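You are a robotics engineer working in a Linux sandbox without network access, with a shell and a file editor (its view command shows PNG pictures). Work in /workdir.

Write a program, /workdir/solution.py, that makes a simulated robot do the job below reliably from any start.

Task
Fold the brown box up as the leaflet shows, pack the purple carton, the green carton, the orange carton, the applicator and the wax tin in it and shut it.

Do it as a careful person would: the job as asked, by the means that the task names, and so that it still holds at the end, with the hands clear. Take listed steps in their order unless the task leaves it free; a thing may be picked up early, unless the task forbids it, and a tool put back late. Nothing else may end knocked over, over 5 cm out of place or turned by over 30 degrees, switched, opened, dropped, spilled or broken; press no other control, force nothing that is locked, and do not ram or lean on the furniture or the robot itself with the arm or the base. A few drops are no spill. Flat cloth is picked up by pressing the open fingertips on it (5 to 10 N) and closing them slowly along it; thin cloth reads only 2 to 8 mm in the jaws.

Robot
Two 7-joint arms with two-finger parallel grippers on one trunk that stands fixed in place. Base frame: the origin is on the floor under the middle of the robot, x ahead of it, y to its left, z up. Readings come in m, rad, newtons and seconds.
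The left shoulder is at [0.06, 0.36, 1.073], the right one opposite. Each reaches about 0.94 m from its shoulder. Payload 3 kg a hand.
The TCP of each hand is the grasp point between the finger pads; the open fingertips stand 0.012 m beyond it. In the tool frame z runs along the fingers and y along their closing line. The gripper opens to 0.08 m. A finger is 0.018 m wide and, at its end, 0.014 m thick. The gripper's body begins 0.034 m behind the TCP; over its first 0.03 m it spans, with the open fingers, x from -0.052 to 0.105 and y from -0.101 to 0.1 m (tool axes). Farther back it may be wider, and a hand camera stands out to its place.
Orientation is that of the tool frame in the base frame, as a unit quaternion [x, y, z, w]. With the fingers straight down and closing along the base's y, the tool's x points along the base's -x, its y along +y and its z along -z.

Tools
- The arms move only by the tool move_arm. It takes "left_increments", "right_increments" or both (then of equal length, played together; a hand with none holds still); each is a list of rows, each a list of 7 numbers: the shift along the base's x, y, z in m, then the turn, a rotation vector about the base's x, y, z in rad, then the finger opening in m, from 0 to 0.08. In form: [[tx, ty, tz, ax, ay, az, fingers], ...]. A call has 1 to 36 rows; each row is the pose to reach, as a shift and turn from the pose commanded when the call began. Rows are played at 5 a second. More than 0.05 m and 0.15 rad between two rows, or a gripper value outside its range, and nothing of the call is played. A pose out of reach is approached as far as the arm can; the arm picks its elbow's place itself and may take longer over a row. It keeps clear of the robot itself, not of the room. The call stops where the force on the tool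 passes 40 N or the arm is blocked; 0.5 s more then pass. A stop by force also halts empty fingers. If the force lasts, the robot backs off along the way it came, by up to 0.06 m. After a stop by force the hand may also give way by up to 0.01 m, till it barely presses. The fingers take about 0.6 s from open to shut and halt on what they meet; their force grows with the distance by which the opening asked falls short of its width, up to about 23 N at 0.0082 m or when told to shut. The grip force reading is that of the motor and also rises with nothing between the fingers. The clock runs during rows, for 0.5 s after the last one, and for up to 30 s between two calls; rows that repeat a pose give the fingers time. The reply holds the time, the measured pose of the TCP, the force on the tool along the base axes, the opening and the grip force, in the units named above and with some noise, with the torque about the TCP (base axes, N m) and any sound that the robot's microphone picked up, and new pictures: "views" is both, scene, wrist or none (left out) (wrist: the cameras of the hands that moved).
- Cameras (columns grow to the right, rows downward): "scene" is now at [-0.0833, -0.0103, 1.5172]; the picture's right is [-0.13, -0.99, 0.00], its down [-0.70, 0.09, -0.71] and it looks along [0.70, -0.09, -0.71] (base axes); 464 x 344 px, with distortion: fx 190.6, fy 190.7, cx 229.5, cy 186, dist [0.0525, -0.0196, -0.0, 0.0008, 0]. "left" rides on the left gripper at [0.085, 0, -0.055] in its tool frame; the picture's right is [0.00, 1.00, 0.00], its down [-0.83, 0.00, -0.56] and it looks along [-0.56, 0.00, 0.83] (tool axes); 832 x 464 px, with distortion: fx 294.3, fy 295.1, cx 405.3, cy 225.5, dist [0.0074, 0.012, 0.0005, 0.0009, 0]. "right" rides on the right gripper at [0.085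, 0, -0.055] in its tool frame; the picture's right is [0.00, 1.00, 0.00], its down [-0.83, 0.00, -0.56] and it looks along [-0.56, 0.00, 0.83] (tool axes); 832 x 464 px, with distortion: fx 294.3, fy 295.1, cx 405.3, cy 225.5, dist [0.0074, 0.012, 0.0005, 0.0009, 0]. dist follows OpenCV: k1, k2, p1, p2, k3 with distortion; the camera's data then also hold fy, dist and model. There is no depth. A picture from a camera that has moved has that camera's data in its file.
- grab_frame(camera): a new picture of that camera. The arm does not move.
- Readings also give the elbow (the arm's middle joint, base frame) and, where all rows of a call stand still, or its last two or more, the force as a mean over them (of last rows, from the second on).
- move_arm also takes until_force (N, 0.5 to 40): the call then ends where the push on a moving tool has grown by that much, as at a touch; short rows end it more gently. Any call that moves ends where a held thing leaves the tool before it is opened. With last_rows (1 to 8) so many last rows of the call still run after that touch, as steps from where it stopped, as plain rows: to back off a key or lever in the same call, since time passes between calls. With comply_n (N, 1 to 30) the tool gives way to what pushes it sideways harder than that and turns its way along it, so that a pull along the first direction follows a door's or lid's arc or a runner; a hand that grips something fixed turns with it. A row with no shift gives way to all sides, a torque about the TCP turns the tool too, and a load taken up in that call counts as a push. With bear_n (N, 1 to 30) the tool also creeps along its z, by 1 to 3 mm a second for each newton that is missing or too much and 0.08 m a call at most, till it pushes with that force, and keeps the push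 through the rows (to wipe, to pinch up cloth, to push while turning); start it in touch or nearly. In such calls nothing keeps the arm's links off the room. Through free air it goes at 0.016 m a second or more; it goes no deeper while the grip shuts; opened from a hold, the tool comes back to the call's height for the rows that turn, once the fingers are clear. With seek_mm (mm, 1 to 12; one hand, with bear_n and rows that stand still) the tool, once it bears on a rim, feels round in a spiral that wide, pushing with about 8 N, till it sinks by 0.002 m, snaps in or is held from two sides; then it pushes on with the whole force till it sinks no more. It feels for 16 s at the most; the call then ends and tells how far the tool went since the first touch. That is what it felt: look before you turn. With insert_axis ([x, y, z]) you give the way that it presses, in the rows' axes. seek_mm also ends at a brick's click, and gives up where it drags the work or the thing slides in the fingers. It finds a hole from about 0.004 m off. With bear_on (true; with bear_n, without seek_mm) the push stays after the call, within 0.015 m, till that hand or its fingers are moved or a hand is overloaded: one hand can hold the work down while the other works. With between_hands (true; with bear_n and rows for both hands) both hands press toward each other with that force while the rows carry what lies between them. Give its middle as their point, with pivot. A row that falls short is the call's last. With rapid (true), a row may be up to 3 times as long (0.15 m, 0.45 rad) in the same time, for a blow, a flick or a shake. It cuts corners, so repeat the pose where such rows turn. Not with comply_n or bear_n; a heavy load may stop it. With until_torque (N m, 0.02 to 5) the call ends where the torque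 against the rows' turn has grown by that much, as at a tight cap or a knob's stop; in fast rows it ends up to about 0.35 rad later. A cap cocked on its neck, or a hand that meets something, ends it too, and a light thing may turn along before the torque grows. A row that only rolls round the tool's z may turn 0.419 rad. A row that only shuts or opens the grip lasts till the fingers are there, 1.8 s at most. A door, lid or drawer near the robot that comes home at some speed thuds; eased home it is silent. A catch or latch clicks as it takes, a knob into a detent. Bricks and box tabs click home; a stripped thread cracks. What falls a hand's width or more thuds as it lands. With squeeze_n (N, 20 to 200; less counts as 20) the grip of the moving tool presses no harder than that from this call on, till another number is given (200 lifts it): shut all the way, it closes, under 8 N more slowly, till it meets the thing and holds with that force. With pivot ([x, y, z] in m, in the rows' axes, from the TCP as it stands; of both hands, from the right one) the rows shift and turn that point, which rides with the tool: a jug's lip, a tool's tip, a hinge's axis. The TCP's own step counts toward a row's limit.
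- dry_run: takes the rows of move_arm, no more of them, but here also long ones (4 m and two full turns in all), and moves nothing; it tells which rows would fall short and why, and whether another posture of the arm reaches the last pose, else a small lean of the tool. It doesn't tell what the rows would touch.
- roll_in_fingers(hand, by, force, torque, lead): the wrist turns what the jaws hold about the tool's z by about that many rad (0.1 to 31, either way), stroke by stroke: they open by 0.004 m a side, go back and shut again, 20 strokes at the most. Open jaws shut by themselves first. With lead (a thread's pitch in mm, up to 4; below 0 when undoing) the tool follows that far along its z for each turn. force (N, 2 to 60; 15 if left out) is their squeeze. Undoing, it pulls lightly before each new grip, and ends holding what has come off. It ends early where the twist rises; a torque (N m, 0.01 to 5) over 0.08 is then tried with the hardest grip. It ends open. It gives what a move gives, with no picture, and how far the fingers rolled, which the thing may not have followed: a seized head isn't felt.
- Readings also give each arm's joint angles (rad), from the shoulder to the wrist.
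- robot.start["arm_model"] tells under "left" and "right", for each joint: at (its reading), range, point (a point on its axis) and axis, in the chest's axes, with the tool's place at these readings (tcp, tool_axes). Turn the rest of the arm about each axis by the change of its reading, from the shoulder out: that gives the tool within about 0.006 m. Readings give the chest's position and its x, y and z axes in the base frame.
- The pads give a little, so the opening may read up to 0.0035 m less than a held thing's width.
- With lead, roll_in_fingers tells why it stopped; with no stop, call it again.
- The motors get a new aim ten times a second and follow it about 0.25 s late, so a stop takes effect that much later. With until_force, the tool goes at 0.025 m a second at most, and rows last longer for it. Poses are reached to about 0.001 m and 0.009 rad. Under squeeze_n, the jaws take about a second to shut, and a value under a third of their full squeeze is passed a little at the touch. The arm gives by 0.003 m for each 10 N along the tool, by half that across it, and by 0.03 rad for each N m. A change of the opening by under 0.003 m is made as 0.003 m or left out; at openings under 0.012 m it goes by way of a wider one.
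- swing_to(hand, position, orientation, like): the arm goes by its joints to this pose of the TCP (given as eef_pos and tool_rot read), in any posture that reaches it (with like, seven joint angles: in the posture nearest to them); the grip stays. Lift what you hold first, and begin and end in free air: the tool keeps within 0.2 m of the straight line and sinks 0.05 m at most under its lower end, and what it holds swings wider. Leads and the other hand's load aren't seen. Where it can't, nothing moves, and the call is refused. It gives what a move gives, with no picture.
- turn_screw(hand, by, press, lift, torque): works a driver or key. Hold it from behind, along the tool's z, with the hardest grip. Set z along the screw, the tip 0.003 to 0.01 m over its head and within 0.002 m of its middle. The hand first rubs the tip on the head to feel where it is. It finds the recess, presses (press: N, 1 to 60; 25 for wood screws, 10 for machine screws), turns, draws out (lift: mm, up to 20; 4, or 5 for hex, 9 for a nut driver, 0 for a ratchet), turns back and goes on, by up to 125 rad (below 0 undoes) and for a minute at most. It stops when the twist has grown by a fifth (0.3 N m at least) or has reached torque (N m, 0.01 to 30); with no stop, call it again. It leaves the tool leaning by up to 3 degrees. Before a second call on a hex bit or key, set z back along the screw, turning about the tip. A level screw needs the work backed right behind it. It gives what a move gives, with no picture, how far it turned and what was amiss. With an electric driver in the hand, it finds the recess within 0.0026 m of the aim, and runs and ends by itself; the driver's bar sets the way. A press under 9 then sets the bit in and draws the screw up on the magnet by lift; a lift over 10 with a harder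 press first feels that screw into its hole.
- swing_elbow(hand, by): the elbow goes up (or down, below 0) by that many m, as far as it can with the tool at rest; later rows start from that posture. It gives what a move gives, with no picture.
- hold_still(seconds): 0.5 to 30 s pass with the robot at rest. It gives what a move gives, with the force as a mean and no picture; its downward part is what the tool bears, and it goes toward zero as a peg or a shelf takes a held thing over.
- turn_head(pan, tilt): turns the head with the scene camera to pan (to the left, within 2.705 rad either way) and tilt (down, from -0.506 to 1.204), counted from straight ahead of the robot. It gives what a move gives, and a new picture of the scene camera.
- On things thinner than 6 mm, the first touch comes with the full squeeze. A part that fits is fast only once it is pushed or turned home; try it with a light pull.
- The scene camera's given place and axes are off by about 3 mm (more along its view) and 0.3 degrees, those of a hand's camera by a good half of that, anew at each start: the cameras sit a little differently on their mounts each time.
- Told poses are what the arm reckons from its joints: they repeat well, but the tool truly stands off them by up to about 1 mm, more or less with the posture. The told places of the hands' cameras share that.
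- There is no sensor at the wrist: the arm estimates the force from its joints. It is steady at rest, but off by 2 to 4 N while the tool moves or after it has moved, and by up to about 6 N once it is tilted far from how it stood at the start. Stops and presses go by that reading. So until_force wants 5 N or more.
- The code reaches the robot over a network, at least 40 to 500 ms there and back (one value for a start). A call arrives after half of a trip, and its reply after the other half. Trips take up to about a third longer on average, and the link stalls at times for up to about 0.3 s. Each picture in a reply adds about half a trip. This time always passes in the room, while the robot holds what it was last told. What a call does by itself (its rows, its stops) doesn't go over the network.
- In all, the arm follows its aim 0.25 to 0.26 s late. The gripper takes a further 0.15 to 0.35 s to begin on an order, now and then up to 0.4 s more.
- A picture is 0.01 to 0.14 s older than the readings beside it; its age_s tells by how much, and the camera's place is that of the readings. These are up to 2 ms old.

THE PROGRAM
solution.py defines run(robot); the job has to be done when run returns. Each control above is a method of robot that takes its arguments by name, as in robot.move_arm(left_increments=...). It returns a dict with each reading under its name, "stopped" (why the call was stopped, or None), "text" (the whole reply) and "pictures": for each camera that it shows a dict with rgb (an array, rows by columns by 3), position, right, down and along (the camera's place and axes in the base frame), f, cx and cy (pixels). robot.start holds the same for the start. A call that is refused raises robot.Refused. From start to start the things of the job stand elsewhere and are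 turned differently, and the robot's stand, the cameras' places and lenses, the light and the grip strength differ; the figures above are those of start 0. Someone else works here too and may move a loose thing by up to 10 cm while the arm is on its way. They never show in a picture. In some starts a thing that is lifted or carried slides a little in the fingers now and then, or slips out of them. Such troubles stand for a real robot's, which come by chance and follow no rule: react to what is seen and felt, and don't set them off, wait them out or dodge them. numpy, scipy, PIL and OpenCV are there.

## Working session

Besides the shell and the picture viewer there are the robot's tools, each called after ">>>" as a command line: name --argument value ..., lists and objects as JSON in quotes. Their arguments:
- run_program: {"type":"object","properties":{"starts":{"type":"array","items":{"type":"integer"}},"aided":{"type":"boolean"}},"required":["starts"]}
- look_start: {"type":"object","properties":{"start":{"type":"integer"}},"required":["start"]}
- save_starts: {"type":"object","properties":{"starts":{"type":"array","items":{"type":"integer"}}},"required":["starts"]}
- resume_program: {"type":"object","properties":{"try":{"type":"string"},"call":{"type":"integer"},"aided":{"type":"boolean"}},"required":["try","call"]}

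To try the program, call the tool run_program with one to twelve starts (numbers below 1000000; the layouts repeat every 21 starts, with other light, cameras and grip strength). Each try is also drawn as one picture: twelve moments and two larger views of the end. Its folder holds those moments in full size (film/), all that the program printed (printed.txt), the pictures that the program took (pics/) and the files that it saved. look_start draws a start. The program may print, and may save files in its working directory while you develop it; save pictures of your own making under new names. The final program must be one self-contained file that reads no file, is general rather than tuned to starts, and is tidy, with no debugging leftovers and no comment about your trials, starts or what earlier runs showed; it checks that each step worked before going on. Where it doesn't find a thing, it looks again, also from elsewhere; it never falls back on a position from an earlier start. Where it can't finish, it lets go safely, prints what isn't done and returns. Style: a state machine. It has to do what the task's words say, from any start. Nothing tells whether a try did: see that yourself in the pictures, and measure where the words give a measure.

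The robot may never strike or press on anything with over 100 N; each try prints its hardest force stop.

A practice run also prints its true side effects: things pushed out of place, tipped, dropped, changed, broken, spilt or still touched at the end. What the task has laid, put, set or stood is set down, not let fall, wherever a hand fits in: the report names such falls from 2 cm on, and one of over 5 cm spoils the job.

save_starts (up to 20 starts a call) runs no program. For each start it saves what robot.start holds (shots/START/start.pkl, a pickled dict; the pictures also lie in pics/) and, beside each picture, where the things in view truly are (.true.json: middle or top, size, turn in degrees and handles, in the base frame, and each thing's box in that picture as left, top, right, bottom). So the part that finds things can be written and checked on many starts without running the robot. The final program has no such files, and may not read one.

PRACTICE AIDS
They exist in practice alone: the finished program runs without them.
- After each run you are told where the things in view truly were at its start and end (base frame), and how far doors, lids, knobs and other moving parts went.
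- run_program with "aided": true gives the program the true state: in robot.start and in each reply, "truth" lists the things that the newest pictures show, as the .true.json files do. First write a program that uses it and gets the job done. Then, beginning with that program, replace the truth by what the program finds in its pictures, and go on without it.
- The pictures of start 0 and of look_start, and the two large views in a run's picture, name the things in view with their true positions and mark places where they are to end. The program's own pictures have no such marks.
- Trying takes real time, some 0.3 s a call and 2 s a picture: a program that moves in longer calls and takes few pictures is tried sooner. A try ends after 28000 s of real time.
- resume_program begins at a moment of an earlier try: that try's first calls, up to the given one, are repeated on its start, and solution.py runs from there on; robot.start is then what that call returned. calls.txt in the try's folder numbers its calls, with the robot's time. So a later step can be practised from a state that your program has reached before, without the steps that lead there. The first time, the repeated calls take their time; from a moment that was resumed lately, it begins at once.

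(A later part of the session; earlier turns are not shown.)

```bash
cd /workdir && cat src/a_geometry.py src/b_arms.py
```

```text
"""Folds a mailer box from its flat blank, packs five goods in it and shuts it.

The job is a state machine (class Job). Each state makes one move (class Hands), looks at the
outcome through the wrist cameras (class Eyes) and picks the next state from what it sees.

Places in the room are in metres. Places on the box are in millimetres, in its own axes: X points
to the side wall nearest the robot, Y to the lid, Z up. Angles are in degrees unless noted.
"""
import collections
import contextlib
import enum
import functools
import math
import re

import cv2
import numpy as np
from scipy.spatial.transform import Rotation as Rot

LEFT, RIGHT = 'left', 'right'
OTHER = {LEFT: RIGHT, RIGHT: LEFT}
UP = np.array([0.0, 0.0, 1.0])
TABLE = 0.74        # height of the table top
TIP = 0.012         # from the TCP to the fingertips
CARD = 3.0          # thickness of the card, mm
FLAT = 3.8          # a panel folded less than this lies on the table
REACH = 0.712       # longest usable stretch of an arm
SHOULDER = {LEFT: np.array([0.06, 0.36, 1.073]), RIGHT: np.array([0.06, -0.36, 1.073])}
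WRIST_MIDDLE = {LEFT: -1.45, RIGHT: 1.3}    # middle of each hand's range of turn, rad


class Setback(Exception):
    """A move or a look went wrong; the state may be tried again."""


# ---------------------------------------------------------------------------- geometry

def sind(angle):
    return math.sin(math.radians(angle))


def cosd(angle):
    return math.cos(math.radians(angle))


def tand(angle):
    return math.tan(math.radians(angle))


def atand(y, x):
    return math.degrees(math.atan2(y, x))


def wrap(angle, period=2 * math.pi):
    return (angle + period / 2) % period - period / 2


def unit(v):
    return np.asarray(v, float) / np.linalg.norm(v)


def turn_about(axis, angle):
    return Rot.from_rotvec(np.asarray(axis, float) * math.radians(angle))


def tool_turn(fingers, camera):
    """Orientation with the fingers along one direction and the hand's camera towards another."""
    z = unit(fingers)
    y = unit(np.cross(z, camera))
    return Rot.from_matrix(np.column_stack([np.cross(y, z), y, z]))


def stretch(hand, tip, turn):
    """How far the arm must stretch to put its fingertips at this pose."""
    z = turn.apply(UP)
    span = tip - 0.219 * z - SHOULDER[hand]
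    along = span @ z
    return math.hypot(along, np.linalg.norm(span - along * z) - 0.088)


def hand_yaw(hand, turn):
    """The hand's turn about the vertical, unwrapped to the range of its wrist, rad."""
    back, z = turn.apply([-1, 0, 0]), turn.apply(UP)
    axis = np.cross(z, -UP)
    if np.linalg.norm(axis) > 1e-6:
        back = Rot.from_rotvec(unit(axis) * math.atan2(np.linalg.norm(axis), -z[2])).apply(back)
    return WRIST_MIDDLE[hand] + wrap(math.atan2(back[1], back[0]) - WRIST_MIDDLE[hand])


def leaned(pose, axis, angle, pivot=0.0):
    """The pose tilted about an axis through the point that lies pivot above the fingertips."""
    tilt = turn_about(axis, angle)
    return (pose[0] + UP * pivot - tilt.apply(UP * pivot), tilt * pose[1], *pose[2:])


def lean_needed(hand, poses, axis, pivot=0.0):
    """The least tilt that brings all these poses within reach."""
    for angle in range(40):
        if all(stretch(hand, *leaned(p, axis, angle, pivot)[:2]) <= REACH for p in poses):
            break
    return angle


# ---------------------------------------------------------------------------- the box

Panel = collections.namedtuple('Panel', 'parent hinge outward outline')


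def mirrored(half):
    return half + [(-x, y) for x, y in reversed(half)]


def blank_panels():
    """The panels as they lie in the flat blank. Each outline begins and ends at the hinge."""
    panels = {
        'base': Panel(None, (0, 0), (0, 0), mirrored([(101.5, -91.5), (101.5, 91.5)])),
        'front': Panel('base', (0, -91.5), (0, -1), mirrored([(103, -91.5), (103, -144.5)])),
        'ridge': Panel('front', (0, -144.5), (0, -1), mirrored([(98.6, -144.5), (98.6, -151.5)])),
        'inner': Panel('ridge', (0, -151.5), (0, -1), mirrored(
            [(98.6, -151.5), (96, -202.7), (74, -202.7), (73, -205.7), (42, -205.7), (41, -202.7)])),
        'back': Panel('base', (0, 91.5), (0, 1), mirrored([(101.5, 91.5), (101.5, 144.5)])),
        'lid': Panel('back', (0, 144.5), (0, 1), mirrored([(97, 144.5), (97, 317)])),
        'flap': Panel('lid', (0, 317), (0, 1), mirrored([(93, 317), (81, 362)])),
    }
    side = [(101.5, -88.5), (154.5, -88.5), (154.5, 88.5), (101.5, 88.5)]
    ear = [(104.5, 88.5), (104.5, 148.5), (142.5, 148.5), (152.5, 128.5), (152.5, 88.5)]
    wing = [(97, 151.5), (108, 154), (120, 163), (133, 181.5), (142, 200), (142, 294.5), (97, 310.5)]
    for name, sx in (('near', 1), ('far', -1)):
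        panels[f'{name} side'] = Panel('base', (sx * 101.5, 0), (sx, 0), [(sx * x, y) for x, y in side])
        panels[f'{name} wing'] = Panel('lid', (sx * 97, 255), (sx, 0), [(sx * x, y) for x, y in wing])
        for end, sy in (('front', -1), ('back', 1)):
            panels[f'{name} {end} ear'] = Panel(
                f'{name} side', (sx * 128, sy * 88.5), (0, sy), [(sx * x, sy * y) for x, y in ear])
    return panels


PANELS = blank_panels()
HINGED = list(PANELS)[1:]
SIDES = ['near side', 'far side']
FRONT_EARS = ['far front ear', 'near front ear']
BACK_EARS = ['near back ear', 'far back ear']
WINGS = ['near wing', 'far wing']


class Box:
    """Where the box stands and how far each panel is folded. The yaw is in rad."""

    def __init__(self, x, y, yaw, folds=None):
        self.origin = np.array([x, y, TABLE])
        self.yaw = yaw
        self.turn = Rot.from_euler('z', yaw)
        self.folds = dict(folds or dict.fromkeys(HINGED, 0.0))

    def copy(self, **folds):
        return Box(*self.origin[:2], self.yaw, {**self.folds, **folds})

    def point(self, x, y, z):
        return self.origin + self.turn.apply([x, y, z]) / 1000

    def way(self, x, y, z):
        return self.turn.apply([x, y, z])

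    def local(self, point):
        return self.turn.inv().apply(np.asarray(point) - self.origin) * 1000

    def holds(self, point):
        """Whether the point lies over the box's floor."""
        x, y, _ = self.local(point)
        return abs(x) < 100 and abs(y) < 88

    def lid_point(self, slope, x, along, below=0.0):
        """A point of the lid at this slope. The lid's own crease folds on only once the back wall stands."""
        back = min(90, slope - (self.folds['lid'] if self.folds['lid'] > 10 else 0))
        return self.point(x, 91.5 + 53 * cosd(back) + along * cosd(slope) - below * sind(slope),
                          1.5 + 53 * sind(back) + along * sind(slope) + below * cosd(slope))

    def top(self):
        """The height of the box's highest point."""
        frames = panel_frames(self.folds)
        return TABLE + max((np.array(PANELS[name].outline) @ turn[0, 2, :2] + shift[0, 2]).max()
                           for name, (turn, shift) in frames.items()) / 1000


def panel_frames(folds):
    """The turns and shifts that take each panel from the flat blank to the folded box.

    A fold may be an array of angles; all turns and shifts are stacks.
    """
    frames = {'base': (np.eye(3)[None], np.zeros((1, 3)))}
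    for name in HINGED:
        panel = PANELS[name]
        pivot = np.array([*panel.hinge, CARD / 2])
        fold = Rot.from_rotvec(np.outer(np.radians(folds[name]), np.cross([*panel.outward, 0], UP))).as_matrix()
        turn, shift = frames[panel.parent]
        frames[name] = (turn @ fold, shift + (turn @ (pivot - fold @ pivot)[..., None])[..., 0])
    return frames


class Crease:
    """The upright plane across a crease that lies on the table: mm outward from it and mm up."""

    WIDTH = {'near side': 53, 'far side': 53, 'near wing': 45, 'far wing': 45, 'flap': 45,
             'ridge': 58.5, 'front': 53}

    def __init__(self, box, name, x=0.0, most=90, table_edge=0.0):
        panel = PANELS[name]
        self.origin = box.point(panel.hinge[0] + x, panel.hinge[1], 0)
        self.outward = box.way(*panel.outward, 0)
        self.along = box.way(abs(panel.outward[1]), abs(panel.outward[0]), 0)
        self.width = self.WIDTH[name]
        self.fold = box.folds[name] + (box.folds['inner'] if name == 'ridge' else 0)
        self.most = most    # the fold that a stroke should reach
        self.buckles = name == 'ridge' and self.fold < 6    # a hard pinch would crack the next crease instead
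        self.overhangs = self.point(self.width, 0)[0] < table_edge - 0.02

    def point(self, out, up):
        return self.origin + (self.outward * out + UP * up) / 1000

    def local(self, point):
        return np.array([(point - self.origin) @ self.outward, point[2] - TABLE]) * 1000

    def turn(self, roll):
        """A hand that closes across the crease, its outer finger raised by the roll."""
        return tool_turn(sind(roll) * self.outward - cosd(roll) * UP, self.along)

    def stance(self, inset, roll, gap, height=CARD):
        """The pose whose inner finger stands so far inside the crease."""
        half = gap / 2 + 9
        return self.point(half * cosd(roll) - inset, height + half * sind(roll)), self.turn(roll)

    def edge_in_hand(self, inset, fold, roll):
        """The panel's edge as seen from the inner fingertip: across the jaws and up the fingers."""
        out = inset + self.width * cosd(fold) + 1.5 * sind(fold)
        up = self.width * sind(fold) - 1.5 * cosd(fold) - 1.5
        return out * cosd(roll) + up * sind(roll), up * cosd(roll) - out * sind(roll)

    def gap_at(self, inset, fold, roll):
        """The opening at which the outer finger touches the panel."""
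        if fold < 90 + roll:
            return self.edge_in_hand(inset, fold, roll)[0] - 9
        return (inset * sind(fold) + 1.5 + 1.5 * cosd(fold)) / sind(fold - roll) - 9

    def inset_for(self, roll):
        """The inset at which the outer finger of the open hand touches the panel's edge."""
        return (89 / cosd(roll) - self.width * cosd(self.fold) - 1.5 * sind(self.fold)
                - (self.width * sind(self.fold) - CARD) * tand(roll))


# ---------------------------------------------------------------------------- the arms

class Arms:
    """Moves the fingertips along waypoints (tip, turn[, opening in mm]) and keeps the readings."""

    TRAVEL_HEIGHT = 0.87
    ELBOW_OUT = [-2.0, 0.7, 1.9, 2.4, -0.75, 1.1, -1.3]     # the posture of a parked arm, rad

    def __init__(self, robot):
        self.robot = robot
        self.reply = robot.start
        self.clicked = False    # whether a click has been heard
        self.opening = {h: min(80.0, self.gap(h)) for h in (LEFT, RIGHT)}
        self.aim = {h: self.pose(h) for h in (LEFT, RIGHT)}

    def hear(self, reply):
        self.clicked = self.clicked or 'click' in reply['text']
        return reply

    def pose(self, hand):
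        turn = Rot.from_quat(self.reply[hand + '_tool_rot'])
        return np.array(self.reply[hand + '_eef_pos']) + turn.apply(UP * TIP), turn

    def tip(self, hand):
        return self.pose(hand)[0]

    def force(self, hand):
        return np.array(self.reply[hand + '_force'])

    def gap(self, hand):
        return 1000 * self.reply[hand + '_opening']

    def grip(self, hand):
        return self.reply[hand + '_gripper_force']

    def sync(self, hand):
        self.aim[hand] = self.pose(hand)

    @staticmethod
    def increments(start, poses):
        """The rows of move_arm that lead from start through the poses."""
        tcp = start[0] - start[1].apply(UP * TIP)
        return [[*(tip - turn.apply(UP * TIP) - tcp), *(turn * start[1].inv()).as_rotvec(), gap / 1000]
                for tip, turn, gap in poses]

    def call(self, rows, **options):
        """One move_arm. Tells whether it ran to its end."""
        rows = {h + '_increments': np.array(r, float).tolist() for h, r in rows.items()}
        try:
            self.reply = self.hear(self.robot.move_arm(**rows, views='none', **options))
        except self.robot.Refused as refusal:
            raise Setback(f'a move was refused: {refusal}') from refusal
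        return not self.reply['stopped']

    def interpolate(self, hand, waypoints, step):
        """Poses close enough for rows, turning the way round that the wrist allows."""
        (tip0, turn0), gap = self.aim[hand], self.opening[hand]
        poses = []
        for tip, turn, *opening in waypoints:
            gap = opening[0] if opening else gap
            yaw0, yaw = hand_yaw(hand, turn0), hand_yaw(hand, turn)
            lean0, lean = turn0 * Rot.from_euler('z', yaw0), turn * Rot.from_euler('z', yaw)
            tilt = (lean * lean0.inv()).as_rotvec()
            rows = max(np.linalg.norm(tip - tip0) / step, (np.linalg.norm(tilt) + abs(yaw - yaw0)) / 0.13)
            for s in np.linspace(0, 1, max(1, math.ceil(rows - 1e-6)) + 1)[1:]:
                between = Rot.from_rotvec(tilt * s) * lean0 * Rot.from_euler('z', -yaw0 - (yaw - yaw0) * s)
                poses.append((tip0 + (tip - tip0) * s, between, gap))
            tip0, turn0 = tip, turn
        return poses

    def follow(self, waypoints, step=0.04, laden=False, **options):
        """Plays the waypoints of one or both hands. Tells whether the hands got there.

        Card that slips off a finger stops a call too; only a laden hand stays stopped then.
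        """
        paths = {h: self.interpolate(h, w, step) for h, w in waypoints.items()}
        count = max(len(path) for path in paths.values())
        for path in paths.values():
            path += [path[-1]] * (count - len(path))
        first = 0
        while first < count:
            end = first + 1
            while end < min(count, first + 36) and all(
                    (path[end][1] * self.aim[h][1].inv()).magnitude() < 2.8 for h, path in paths.items()):
                end += 1
            done = self.call({h: self.increments(self.aim[h], path[first:end]) for h, path in paths.items()},
                             **options)
            if not done and not laden and 'held thing' in self.reply['stopped']:
                row = re.search(r'row (\d+)', self.reply['stopped'])
                first = min(end - 1, first + int(row[1]) - 1) if row else end - 1
                for hand in paths:
                    self.sync(hand)
                continue
            for hand, path in paths.items():
                self.aim[hand], self.opening[hand] = path[end - 1][:2], path[end - 1][2]
            if not (done and all(self.arrived(hand) for hand in paths)):
                for hand in paths:
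                    self.sync(hand)
                return False
            first = end
        return True

    def arrived(self, hand):
        (tip, turn), (aim, aim_turn) = self.pose(hand), self.aim[hand]
        give = 0.006 + 0.0007 * np.linalg.norm(self.force(hand))
        return np.linalg.norm(tip - aim) < give and (turn * aim_turn.inv()).magnitude() < 0.08

    def move(self, hand, *waypoints, **options):
        return self.follow({hand: waypoints}, **options)

    def must(self, hand, *waypoints, **options):
        if not self.move(hand, *waypoints, **options):
            raise Setback(f"the {hand} hand did not arrive ({self.reply['stopped'] or 'out of reach'})")
        return True

    def shift(self, hand, by, *opening, **options):
        tip, turn = self.aim[hand]
        return self.move(hand, (tip + by, turn, *opening), **options)

    def set_jaws(self, hand, opening):
        return self.shift(hand, np.zeros(3), opening)

    def rows(self, hand, rows, **options):
        """Plays rows that count from the pose last commanded, as moves in contact need."""
        done = self.call({hand: rows}, **options)
        self.sync(hand)
        self.opening[hand] = 1000 * rows[-1][6]
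        return done

    def nudge(self, hand, shifts, **options):
        return self.rows(hand, [[*by, 0, 0, 0, self.opening[hand] / 1000] for by in shifts], **options)

    def route(self, hand, tip, turn, opening, height=TRAVEL_HEIGHT):
        """Waypoints up, across and down."""
        self.sync(hand)
        here, here_turn = self.aim[hand]
        rise = [(np.array([*here[:2], height]), here_turn)] if here[2] < height - 0.005 else []
        return rise + [(np.array([*tip[:2], max(height, tip[2])]), turn, opening), (tip, turn)]

    def travel(self, hand, tip, turn, opening, height=TRAVEL_HEIGHT):
        self.must(hand, *self.route(hand, tip, turn, opening, height))

    def park(self, hand):
        """Takes the hand up and out to its own side, clear of the other arm and of the view."""
        aside = np.array([0, 1.0 if hand == LEFT else -1.0, 0])
        place, upright = np.array([0.48, 0.40 if hand == LEFT else -0.60, 1.0]), tool_turn(-UP, aside)
        for _ in range(2):
            self.sync(hand)
            tip, turn = self.aim[hand]
            if np.linalg.norm(tip - place) < 0.01:
                break
            risen = np.array([*tip[:2], max(tip[2], 0.86)])
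            away = risen + 0.3 * (place - risen)
            if not self.move(hand, (risen, turn), (away, turn), (place, upright, 80)):
                self.shift(OTHER[hand], 0.05 * (UP - aside))
        if self.cramped(hand) and self.tip(hand)[2] > 0.9:
            with contextlib.suppress(self.robot.Refused):
                self.reply = self.hear(self.robot.swing_to(hand=hand, position=(place + UP * TIP).tolist(),
                                                           orientation=upright.as_quat().tolist(), like=self.ELBOW_OUT))
            self.sync(hand)
        if np.linalg.norm(self.tip(hand) - place) > 0.03:
            raise Setback(f'the {hand} hand could not be parked')

    def cramped(self, hand):
        """Whether the shoulder or the wrist stands so that the arm could not reach across."""
        joints = self.reply[hand + '_joint angles']
        return joints[1] < 0.1 or joints[5] < 0

    def wait(self, seconds):
        self.reply = self.robot.hold_still(seconds=seconds)

    def picture(self, camera):
        return self.hear(self.robot.grab_frame(camera=camera))['pictures'][camera]
```

```bash
cd /workdir && cat src/c_eyes.py
```

```text
# ---------------------------------------------------------------------------- pictures

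STEP, LINE = 0, 1       # the kinds of mark: a step in colour, a dark line
DIRECTIONS = 12
COLOURS = {             # range of hue and least depth of colour
    'wax tin': (-15, 13, 0.4), 'applicator': (13, 48, 0.19), 'purple carton': (45, 92, 0.25),
    'tray': (100, 160, 0.3), 'towel': (160, 205, 0.3), 'green carton': (190, 250, 0.25),
    'orange carton': (-60, -15, 0.48), 'wood': (-100, -54, 0.14),
}


def bell(across, width, along, length=5):
    weights = np.exp(-0.5 * (across / width) ** 2 - 0.5 * (along / length) ** 2).astype(np.float32)
    return weights / weights.sum()


class View:
    """A picture with the pose of its camera. The mount is the camera's error: m and rad, in its own axes."""

    FOCUS = 0.27    # the mount's error turns the camera about the point this far ahead
    WOOD = (0.13, -0.29)    # the logarithms of the wood's red and blue over its green, in white light
    FINGER = np.array([(0.34, 0.24), (0.64, 0.24), (1.3, 0.9), (0.55, 0.9), (0.34, 0.56)])

    def __init__(self, picture, mount=np.zeros(6)):
        axes = np.array([picture[axis] for axis in ('right', 'down', 'along')], float)
        self.told = np.array(picture['position'], float), axes
        self.lens = np.array([[picture['f'], 0, picture['cx']], [0, picture['fy'], picture['cy']], [0, 0, 1]])
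        self.rgb, inside = (cv2.undistort(image, self.lens, np.array(picture['dist'], float))
                            for image in (picture['rgb'], np.full(picture['rgb'].shape[:2], 255, np.uint8)))
        for side in (-1, 1):
            finger = self.FINGER * [side, 1] * self.lens.diagonal()[:2] + self.lens[:2, 2]
            cv2.fillPoly(inside, [finger.astype(np.int32)], 0)
        self.free = cv2.erode(inside, np.ones((9, 9)), borderValue=0) > 250
        self.remount(mount)

    def remount(self, mount):
        position, axes = self.told
        self.axes = Rot.from_rotvec(mount[3:]).as_matrix() @ axes
        self.position = position + mount[:3] @ axes + self.FOCUS * (axes[2] - self.axes[2])

    def project(self, points):
        seen = (points - self.position) @ (self.lens @ self.axes).T
        return seen[..., :2] / np.maximum(seen[..., 2:], 1e-3)

    def from_above(self, image, xs, ys):
        """An image of this view redrawn on the table top: rows along x, columns along y."""
        pixels = self.project(np.stack(np.broadcast_arrays(xs[:, None], ys[None, :], TABLE), -1)).astype(np.float32)
        return cv2.remap(image.astype(np.uint8), pixels[..., 0], pixels[..., 1], cv2.INTER_NEAREST) > 0

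    def spot(self, pixel, z):
        """The point at this height that a pixel shows."""
        ray = np.linalg.solve(self.lens @ self.axes, [*pixel, 1])
        return self.position + ray * (z - self.position[2]) / min(ray[2], -1e-3)

    def brown(self):
        """The pixels that show wood or card."""
        hue, saturation, value = cv2.split(cv2.cvtColor(cv2.blur(self.rgb, (5, 5)), cv2.COLOR_RGB2HSV))
        warm = self.free & (hue > 5) & (hue < 34) & (saturation > 25) & (value > 50)
        return warm & (saturation > 0.55 * np.percentile(saturation[warm], 85)) if warm.sum() > 5000 else self.free

    def colours(self):
        """The hue and the depth of each pixel's colour. The wood tells the colour of the light."""
        rgb = cv2.GaussianBlur(self.rgb, (3, 3), 0)
        log, clipped = np.log(rgb + np.float32(8)), rgb[..., 0] > 250
        log[clipped & (rgb[..., 1] < 220), 0] += 0.12
        chroma = log[..., [0, 2]] - log[..., [1]]
        wood = self.brown & ~clipped if (self.brown & ~clipped).sum() > 3000 else self.brown
        red, blue = cv2.split(chroma - np.median(chroma[wood], 0) + np.float32(self.WOOD))
        return np.degrees(np.arctan2(blue, red)), np.hypot(red, blue)

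    def painted(self, name):
        """The pixels that have the colour of this thing."""
        (hue, depth), (least, most, palest) = self.colours, COLOURS[name]
        return ((hue - least) % 360 < most - least) & (depth > palest) & self.free

    def marks(self):
        """How much each pixel looks like a mark, by kind and direction: sharp maps and spread ones."""
        log = np.log(self.rgb.astype(np.float32) + 12)
        sharp, spread = np.zeros((2, 2, DIRECTIONS, *self.free.shape), np.float32)
        x, y = np.meshgrid(np.arange(-12, 13), np.arange(-12, 13))
        for k in range(DIRECTIONS):
            c, s = cosd(180 * k / DIRECTIONS), sind(180 * k / DIRECTIONS)
            along, across = x * c + y * s, y * c - x * s
            steps = cv2.filter2D(log, -1, across * (bell(across, 0.8, along) / 0.64 - bell(across, 2.2, along) / 6.9))
            usual = steps[::3, ::3][self.brown[::3, ::3]]
            size = np.linalg.norm(usual, axis=1)
            noise = np.linalg.cholesky(np.cov(usual[size <= np.percentile(size, 90)].T) + np.eye(3) * 0.0004 ** 2)
            step = (cv2.transform(steps, np.linalg.inv(noise)) ** 2).sum(2) / 9
            darker = cv2.filter2D(log[..., 1], -1, bell(across, 4, along) - bell(across, 1.6, along))
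            for kind, strength in ((STEP, step), (LINE, (np.maximum(darker, 0) / 0.012) ** 2)):
                mark = np.log1p(np.minimum(strength, 30))
                sharp[kind, k] = (mark - cv2.filter2D(mark, -1, bell(across, 4.5, along, 2))) * self.free
                wide = cv2.dilate(sharp[kind, k], np.ones((5, 5)))
                spread[kind, k] = (wide - cv2.blur(wide, (25, 25))) * self.free
        return sharp, spread

    def match(self, points, tangents, kinds, spread=False):
        """How well marks at these places in the room fit the picture."""
        if not points.size:
            return np.atleast_2d(points[..., 0])
        pixels = self.project(points)
        run = self.project(points + 0.002 * tangents) - pixels
        direction = np.rint(np.arctan2(run[..., 1], run[..., 0]) * DIRECTIONS / math.pi) % DIRECTIONS
        height, width = self.free.shape
        rows = np.clip(pixels[..., 1], 0, height - 1) + (kinds * DIRECTIONS + direction) * height
        maps = self.marks[spread].reshape(-1, width)
        return cv2.remap(maps, *(np.atleast_2d(a).astype(np.float32) for a in (pixels[..., 0], rows)), cv2.INTER_LINEAR)

    def shows(self, points):
        pixels = np.clip(self.project(points), 0, np.array(self.free.shape[::-1]) - 1)
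        column, row = np.moveaxis(pixels.astype(int), -1, 0)
        return self.free[row, column]


# ---------------------------------------------------------------------------- the box in the pictures

Marks = collections.namedtuple('Marks', 'points tangents kinds shown')
SLOTS = {               # dark lines: the slots for the tabs, and the gaps round the lid once it is shut
    'base': [((38, -85.3), (75, -85.3)), ((-38, -85.3), (-75, -85.3))],
    'lid': [((99.7, 150), (99.7, 315)), ((-99.7, 150), (-99.7, 315)), ((-95, 319.3), (95, 319.3))],
}


def pieces(start, end):
    """The middles and directions of short pieces of a line in the flat blank."""
    run = np.subtract(end, start)
    count = max(1, round(np.linalg.norm(run) / 13))
    shares = (np.arange(count) + 0.5) / count
    return [(*(start + share * run), *unit(run)) for share in shares if np.linalg.norm(run) > 6]


def blank_lines():
    """For each panel, the pieces of its cut edges, of its crease and of its slots."""
    lines = {}
    for name, panel in PANELS.items():
        children = [child.outline for child in PANELS.values() if child.parent == name]
        cuts = []
        for start, end in zip(panel.outline, panel.outline[1:]):
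            for piece in pieces(start, end):
                inside = (cv2.pointPolygonTest(np.float32(child), piece[:2], True) for child in children)
                if name != 'base' and max(inside, default=-9) < -1:
                    cuts.append(piece)
        crease = pieces(panel.outline[-1], panel.outline[0]) if panel.parent else []
        slots = [piece for start, end in SLOTS.get(name, []) for piece in pieces(start, end)]
        lines[name] = [np.array(found).reshape(-1, 4) for found in (cuts, crease, slots)]
    return lines


LINES = blank_lines()


def hidden(points, eye, frames):
    """Which of the points lie behind a panel, seen from the eye."""
    behind = np.zeros(points.shape[:2], bool)
    for name, (turn, shift) in frames.items():
        source, target = ((p - shift[:, None]) @ turn - [0, 0, CARD / 2] for p in (eye, points))
        share = target[..., 2:] / (target[..., 2:] - source[..., 2:] + 1e-9)
        hit = (target + share * (source - target))[..., :2]
        corners = cv2.convexHull(np.float32(PANELS[name].outline))[:, 0]
        inward = (np.roll(corners, -1, 0) - corners) @ [[0, 1], [-1, 0]]
        within = (hit @ inward.T > (corners * inward).sum(1)).all(-1)
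        behind |= within & (share[..., 0] > 0) & (share[..., 0] < 1) & (np.abs(target[..., 2]) > 2.2)
    return behind


def box_marks(folds, names, eye):
    """The marks that these panels leave in a picture taken from the eye, all in the box's axes."""
    frames, parts = panel_frames(folds), []
    sources = {name: (eye - shift[:, None]) @ turn for name, (turn, shift) in frames.items()}
    count = max(np.size(fold) for fold in folds.values())

    def add(lines, height, kind, shown, inward=0.0):
        flat = np.column_stack([lines[:, :2], np.full(len(lines), height)]) - inward
        points = np.broadcast_to(flat @ np.swapaxes(turn, 1, 2) + shift[:, None], (count, len(lines), 3))
        tangents = np.broadcast_to(lines[:, 2:] @ np.swapaxes(turn, 1, 2)[:, :2], points.shape)
        parts.append((points, tangents, np.full(points.shape[:2], kind), np.broadcast_to(shown, points.shape[:2])))

    for name in names:
        (turn, shift), (cuts, crease, slots), panel = frames[name], LINES[name], PANELS[name]
        inner_face = sources[name][..., 2] > CARD / 2
        middle = np.mean(panel.outline, 0)
        normals = cuts[:, [3, 2]] * [1, -1]
        normals *= np.sign(((cuts[:, :2] - middle) * normals).sum(1, keepdims=True))
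        sight = sources[name] - np.column_stack([cuts[:, :2], np.zeros(len(cuts))])
        cut_face = (sight[..., :2] * normals).sum(-1) > 0.3 * np.linalg.norm(sight, axis=-1)
        add(cuts, CARD, STEP, inner_face | cut_face)
        add(cuts, 0, STEP, ~inner_face | cut_face)
        add(slots, CARD / 2, LINE, inner_face if name == 'base' else turn[:, 2, 2:] < -0.99)
        if panel.parent:
            fold = np.reshape(folds[name], (-1, 1))
            corner = np.tan(np.radians(np.minimum(fold, 100) / 2))[..., None] * CARD / 2 * [*panel.outward, 0]
            groove = inner_face & (sources[panel.parent][..., 2] > CARD / 2)
            add(crease, CARD, LINE, groove, -corner)
            add(crease, CARD, STEP, groove & (fold > 25), -corner)
            add(crease, 0, STEP, ~inner_face & (fold > 25), corner / 2)
    points, tangents, kinds, shown = (np.concatenate(part, 1) for part in zip(*parts))
    return Marks(points, tangents, kinds, shown & ~hidden(points, eye, frames))


def family(*names):
    """These panels and all that hang on them."""
    found = list(names)
    for name in HINGED:
        if PANELS[name].parent in found and name not in found:
            found.append(name)
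    return found


def climb(score, start, spans, rounds=4):
    """Raises the score by scanning one coordinate after the other, over ever shorter spans."""
    best = np.array(start, float)
    for shrink in 0.55 ** np.arange(rounds):
        for step in np.diag(spans) * shrink / 5:
            best = max((best + k * step for k in (0, -1, 1, -2, 2, -3, 3, -4, 4, -5, 5)), key=score)
    return best


class BoxFit:
    """Lays the box over some views until its edges and creases lie on those in the pictures."""

    FAIR = 0.45     # the least quality of a fit that is believed
    SURE = 0.75     # the quality at which no better fit is sought

    def __init__(self, views, box, open_lid=False):
        self.views, self.box = views, box.copy()
        self.most = {**dict.fromkeys(HINGED, 125), 'back': 95, 'lid': 78 if open_lid else 100}

    def pose(self):
        return np.array([*self.box.origin[:2], self.box.yaw])

    def shown_marks(self, names, every=1):
        found = [box_marks(self.box.folds, names, self.box.local(view.position)) for view in self.views]
        return [[part[marks.shown][::every] for part in marks[:3]] for marks in found]

    def matches(self, marks, poses, spread=False):
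        """For each pose (x, y, yaw) of the box, the match of each mark."""
        poses = np.atleast_2d(poses)
        turns = Rot.from_euler('z', -poses[:, 2:]).as_matrix()
        origins = np.column_stack([poses[:, :2], np.full(len(poses), TABLE)])[:, None]
        return np.hstack([view.match(points @ turns / 1000 + origins, tangents @ turns, kinds, spread)
                          for view, (points, tangents, kinds) in zip(self.views, marks)])

    def search(self, names, reach, swing):
        """Tries all poses within reach (m) and swing of the present one."""
        shifts = np.arange(-reach, reach + 0.001, 0.004)
        grid = np.stack(np.meshgrid(shifts, shifts, [0.0]), -1).reshape(-1, 3) + self.pose()
        marks, peaks = self.shown_marks(names, 3), []
        for turn in np.radians(np.arange(-swing, swing + 0.1, 1.5)):
            scores = self.matches(marks, grid + [0, 0, turn], True).sum(1)
            peaks += [(scores[k], *(grid[k] + [0, 0, turn])) for k in np.argsort(scores)[-2:]]
        marks = self.shown_marks(names)

        def score(pose):
            return self.matches(marks, pose).sum()

        best = max((climb(score, peak[1:], [0.004, 0.004, 0.018]) for peak in sorted(peaks)[-5:]), key=score)
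        self.box = Box(*best, self.box.folds)

    def polish(self):
        marks = self.shown_marks(PANELS)
        best = climb(lambda pose: self.matches(marks, pose).sum(), self.pose(), [0.001, 0.001, 0.005], 3)
        self.box = Box(*best, self.box.folds)

    def calibrate(self, mount):
        """Fits the camera's mount together with the pose, and gives the mount."""
        marks = self.shown_marks(PANELS)

        def score(values):
            for view in self.views:
                view.remount(values[3:])
            return self.matches(marks, values[:3]).sum() - ((values[3:] / 0.003) ** 2).sum()

        best = np.concatenate([self.pose(), mount])
        for _ in range(2):
            best = climb(score, best, [0.004, 0.004, 0.012] + [0.005] * 3 + [0.006] * 3, 5)
        score(best)
        self.box = Box(*best[:3], self.box.folds)
        return best[3:]

    def scan(self, names, stiffness):
        """Tries all folds of one panel or two. Each degree away from the present fold costs the stiffness."""
        step = 1 if len(names) == 1 else 3
        grids = np.meshgrid(*(self.box.folds[name] + np.arange(-135, 135, step) for name in names))
        possible = np.all([(grid > -9) & (grid < self.most[name]) for name, grid in zip(names, grids)], 0)
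        tried = {name: grid[possible] for name, grid in zip(names, grids)}
        scores = -stiffness * sum(np.minimum(np.abs(folds - self.box.folds[name]), 30) for name, folds in tried.items())
        turn = self.box.turn.as_matrix().T
        for view in self.views:
            marks = box_marks({**self.box.folds, **tried}, family(*names), self.box.local(view.position))
            match = view.match(marks.points @ turn / 1000 + self.box.origin, marks.tangents @ turn, marks.kinds)
            scores = scores + (match * marks.shown).sum(1)
        self.box.folds.update({name: float(folds[np.argmax(scores)]) for name, folds in tried.items()})

    def settle(self, box, groups, moved):
        """Fits the folds of these groups of panels, then all folds. Gives the quality and the box."""
        self.box = box.copy()
        for group in groups:
            self.scan(group, 0.03)
        self.polish()
        for name in HINGED:
            self.scan([name], 0.1 if name in moved else 1.5)
        self.polish()
        whole = self.quality(PANELS)
        return (whole if self.quality(family(*moved) or PANELS) > self.FAIR else 0), self.box

    def track(self, moved):
        """Finds the box near where it was, with these panels folded anyhow. Tells whether it did."""
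        still = [name for name in PANELS if name not in family(*moved)]
        singles = [[name] for name in moved]
        chains = [[PANELS[name].parent, name] for name in moved if PANELS[name].parent in moved]
        before, best = self.box, (0, self.box)
        ajar = [(PANELS, 0.024, 6, gape) for gape in (16, 26, 8) if 'lid' in moved]
        for names, reach, swing, gape in ((still, 0.048, 12, 0), (PANELS, 0.048, 12, 0), *ajar, (still, 0.16, 42, 0)):
            self.box = before.copy(lid=before.folds['lid'] - gape)
            self.search(names, reach, swing)
            if self.quality(names) > self.FAIR:
                found = self.box
                fits = [self.settle(found, first + singles, moved) for first in ([chains, []] if chains else [[]])]
                best = max(best, *fits, key=lambda fit: fit[0])
            if best[0] > self.SURE:
                break
        self.box = best[1]
        return best[0] > self.FAIR

    def quality(self, names):
        """The mean match of the marks that these panels should leave in the pictures."""
        marks = self.shown_marks(names)
        seen = sum(view.shows(self.box.origin + self.box.turn.apply(points) / 1000).sum()
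                   for view, (points, _, _) in zip(self.views, marks) if len(points))
        return self.matches(marks, self.pose()).sum() / (seen + 10)


# ---------------------------------------------------------------------------- the goods in the pictures

GOODS = {'purple carton': (75, 28, 26), 'green carton': (70, 40, 18), 'orange carton': (80, 26, 20),
         'applicator': (70, 32, 22), 'wax tin': (45, 45, 20)}
TIN = 'wax tin'
Good = collections.namedtuple('Good', 'name foot yaw size')     # the foot is the middle of its underside


def good_corners(name, size):
    """The corners of a good from its foot, mm. Of the tin only the red lid counts."""
    if name == TIN:
        return np.array([(cosd(a) / 2, sind(a) / 2, z) for a in range(0, 360, 15) for z in (0.65, 1)]) * size
    return np.array([(x, y, z) for x in (-0.5, 0.5) for y in (-0.5, 0.5) for z in (0, 1)]) * size


class GoodFit:
    """Lays a good over some views until its outline holds most of its colour and of its label."""

    def __init__(self, views, name):
        self.views, self.name = views, name
        self.own = [view.painted(name) for view in views]
        self.weights = []
        for view, own in zip(views, self.own):
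            other = functools.reduce(np.logical_or, map(view.painted, GOODS))
            green = cv2.blur(view.rgb[..., 1], (5, 5))
            label = (view.colours[1] < 0.17) & (green > 0.7 * np.median(green[view.brown]))
            cases = [own, ~view.free, label, view.painted('tray'), view.painted('wood'), other]
            weights = [1, 0, 0.7 if 'carton' in name else 0.1, -1, -0.2 if 'orange' in name else -1, -0.4]
            self.weights.append(np.select(cases, weights, 0.2).astype(np.float32))

    def blotches(self):
        """Where patches of the good's colour lie."""
        found = []
        for view, own in zip(self.views, self.own):
            _, _, stats, middles = cv2.connectedComponentsWithStats(cv2.erode(own.astype(np.uint8), np.ones((2, 2))))
            for k in 1 + np.argsort(-stats[1:, cv2.CC_STAT_AREA])[:4]:
                spot = view.spot(middles[k], TABLE + 0.02)
                if stats[k, cv2.CC_STAT_AREA] > 25 and all(np.linalg.norm(spot - other) > 0.03 for other in found):
                    found.append(spot)
        return found

    def cover(self, corners):
        """For each view, the weights within the outline, its pixels in sight and its area."""
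        found = np.zeros((len(self.views), 3))
        for k, (view, weights) in enumerate(zip(self.views, self.weights)):
            pixels = np.clip(view.project(corners), -999, 1999)
            (left, top), (right, bottom) = np.maximum([pixels.min(0), pixels.max(0) + 2], 0).astype(int)
            patch = weights[top:bottom, left:right]
            if patch.size:
                hull = cv2.convexHull(np.int32((pixels - [left, top]) * 16))
                inside = patch[cv2.fillConvexPoly(np.zeros(patch.shape, np.uint8), hull, 1, shift=4) > 0]
                found[k] = inside.sum(), np.count_nonzero(inside), cv2.contourArea(hull) / 256
        return found

    def find(self, possible, floor_at):
        """The good that fits best at a possible place, upright or on its side, or None."""
        spots = list(filter(possible, self.blotches()))
        length, width, height = GOODS[self.name]
        tin, tries, postures = self.name == TIN, [], [((length, width, height), 1.0)]
        if width - height > 3 and not tin:
            postures.append(((length, height, width), 0.87))
        for size, trust in postures:
            corners = good_corners(self.name, size) / 1000
            for spot in spots:

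                def cover(pose, corners=corners, z=floor_at(spot)):
                    c, s = cosd(pose[2]), sind(pose[2])
                    return self.cover(corners @ [[c, s, 0], [-s, c, 0], [0, 0, 1]] + [*pose[:2], z])

                def score(pose, cover=cover, trust=trust):
                    return cover(pose)[:, 0].sum() * trust

                for yaw in (0,) if tin else (0, 45, 90, 135):
                    pose = climb(score, [*spot[:2], yaw], [0.025, 0.025, 30], 1)
                    tries.append((score(pose), pose, size, score, cover))
        best, most = None, 0
        for _, pose, size, score, cover in sorted(tries, key=lambda found: -found[0])[:4]:
            pose = climb(score, pose, [0.012, 0.012, 16], 5)
            weight, seen, area = cover(pose).T
            if score(pose) > most and possible(pose):
                whole = ((weight > 0.4 * seen) & (seen > 0.97 * area) & (area > 250)).any()
                best = Good(self.name, np.array([*pose[:2], floor_at(pose)]), pose[2], size) if whole else None
                most = score(pose)
        return best


# ---------------------------------------------------------------------------- looking

Room = collections.namedtuple('Room', 'edge tray towel')


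def largest_patch(mask):
    mask = cv2.morphologyEx(mask.astype(np.uint8), cv2.MORPH_OPEN, np.ones((3, 3)))
    count, labels, stats, _ = cv2.connectedComponentsWithStats(mask)
    return labels == 1 + np.argmax(stats[1:, cv2.CC_STAT_AREA]) if count > 1 else mask > 0


def measure_room(views):
    """The table's near edge and the points that the tray and the towel cover."""
    xs, ys = np.arange(0.44, 1.0, 0.002), np.arange(-0.95, 0.45, 0.002)
    grid = np.stack(np.meshgrid(xs, ys, indexing='ij'), -1)
    tray = towel = np.zeros(grid.shape[:2], bool)
    edges = []
    for view in views:
        tray = tray | largest_patch(view.from_above(view.painted('tray'), xs, ys) & (ys > -0.25))
        towel = towel | largest_patch(view.from_above(view.painted('towel'), xs, ys) & (ys < -0.35))
        wood = view.from_above(view.brown, xs, ys).astype(np.uint8)
        first = cv2.morphologyEx(wood, cv2.MORPH_OPEN, np.ones((7, 7))).argmax(0)
        in_sight = view.from_above(view.free, xs, ys)[first - 3, np.arange(len(ys))]
        edges += list(xs[first[(first > 2) & in_sight & (xs[first] < view.position[0])]])
    if len(edges) < 50 or tray.sum() < 2000:
        raise Setback("the table's edge or the tray is not in sight")
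    counts = np.convolve(np.histogram(edges, xs - 0.001)[0], np.ones(3), 'same')
    return Room(xs[np.argmax(counts)], grid[tray], grid[towel])


class Eyes:
    """Takes the wrist cameras where they see best and finds the box and the goods."""

    AHEAD = np.array([1.0, 0, 0])

    def __init__(self, arms):
        self.arms = arms
        self.mount = {LEFT: np.zeros(6), RIGHT: np.zeros(6)}
        self.room = None
        self.views = []     # the latest views of the box

    def view(self, hand):
        return View(self.arms.picture(hand), self.mount[hand])

    def view_from(self, hand, position, heading, slant=22):
        """Takes the hand's camera to a position, slanted from the vertical towards the heading."""
        turn = tool_turn(heading * sind(slant - 34) - UP * cosd(slant - 34), -heading)
        tip = position + turn.apply([-0.085, 0, 0.055 + TIP])
        while stretch(hand, tip, turn) > REACH - 0.015:
            tip += unit((SHOULDER[hand] - tip) * [1, 1, 0]) * 0.005
        self.arms.travel(hand, tip, turn, 80, height=tip[2])
        return self.view(hand)

    def view_box(self, box, x, y, heading):
        position = box.point(x, y, 0)
        position[2] = max(TABLE + 0.25, box.top() + 0.14)
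        return self.view_from(RIGHT, position, box.way(*heading, 0))

    def survey(self):
        """Finds the flat blank, fits the right camera's mount to it and measures the room."""
        wide = []
        for y in (-0.25, -0.05, -0.45):
            wide.append(self.view_from(RIGHT, np.array([0.6, y, TABLE + 0.33]), self.AHEAD, 14))
            fit = BoxFit(wide, Box(0.7, -0.2, math.pi))
            fit.search(PANELS, 0.22, 42)
            if fit.quality(PANELS) > fit.FAIR:
                break
        else:
            raise Setback('the blank is not in sight')
        close = [self.view_box(fit.box, *place) for place in ((80, 60, (-1, 0)), (0, 60, (0, -1)), (-80, 60, (1, 0)))]
        close.append(self.view_from(RIGHT, np.array([0.6, fit.box.origin[1] - 0.33, TABLE + 0.3]), self.AHEAD, 14))
        fit = BoxFit(close, fit.box)
        fit.search(PANELS, 0.012, 3)
        self.mount[RIGHT] = fit.calibrate(np.zeros(6))
        if fit.quality(PANELS) < 0.7:
            self.mount[RIGHT] = np.zeros(6)
            raise Setback('the blank does not lie still')
        self.arms.park(RIGHT)
        left = self.view_from(LEFT, np.array([0.6, 0.1, TABLE + 0.33]), self.AHEAD, 16)
        self.room = measure_room([*wide, close[-1], left])
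        return fit.box

    def look(self, box, focus, moved):
        """The box as it stands now. The views centre on the focus, a Y of the box."""
        self.arms.park(LEFT)
        if self.arms.cramped(RIGHT):
            self.arms.park(RIGHT)
        for places in (((-70, 80, (0, -1)), (80, -40, (-1, 0))), ((60, 130, (0, -1)), (-80, 0, (1, 0)))):
            self.views = [self.view_box(box, x, focus + y, heading) for x, y, heading in places]
            fit = BoxFit(self.views, box, open_lid='lid' in moved and len(self.goods_showing(box)) > 1)
            if fit.track(moved):
                return fit.box
        raise Setback('the box is not found')

    def find_good(self, name, views, box, near=None):
        tray = cv2.convexHull(np.float32(self.room.tray))

        def floor_at(spot):
            if cv2.pointPolygonTest(tray, (float(spot[0]), float(spot[1])), False) > 0:
                return TABLE + 0.004
            return TABLE + CARD / 1000 * box.holds([*spot[:2], TABLE])

        def possible(spot):
            return (self.room.edge < spot[0] < 1.0 and -0.6 < spot[1] < 0.36
                    and (near is None or np.linalg.norm(spot[:2] - near[:2]) < 0.07))

        return GoodFit(views, name).find(possible, floor_at)

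    def goods_showing(self, box):
        """The goods that the latest views show in the box."""
        goods = (self.find_good(name, self.views, box) for name in GOODS)
        return [good for good in goods if good and box.holds(good.foot)]

    def find_goods(self, box, packed):
        """All the goods, in the latest views of the box or else in new ones of the tray.

        A good that was seen packed is still there if another one now hides it.
        """
        goods = {name: self.find_good(name, self.views, box) for name in GOODS}
        seen = [good.foot for good in goods.values() if good]
        for good in packed:
            if not goods[good.name] and any(np.linalg.norm(foot - good.foot) < 0.03 for foot in seen):
                goods[good.name] = good
        x, y = self.room.tray.mean(0)
        for position in ((x - 0.1, y), (x - 0.2, y - 0.15), (x - 0.15, y + 0.12), None):
            missing = [name for name, good in goods.items() if good is None]
            if not missing:
                return list(goods.values())
            if position is None:
                raise Setback(f'the {missing[0]} is not in sight')
            self.arms.park(RIGHT)
            view = self.view_from(LEFT, np.array([*position, TABLE + 0.28]), self.AHEAD, 22)
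            goods.update({name: self.find_good(name, [view], box) for name in missing})
```

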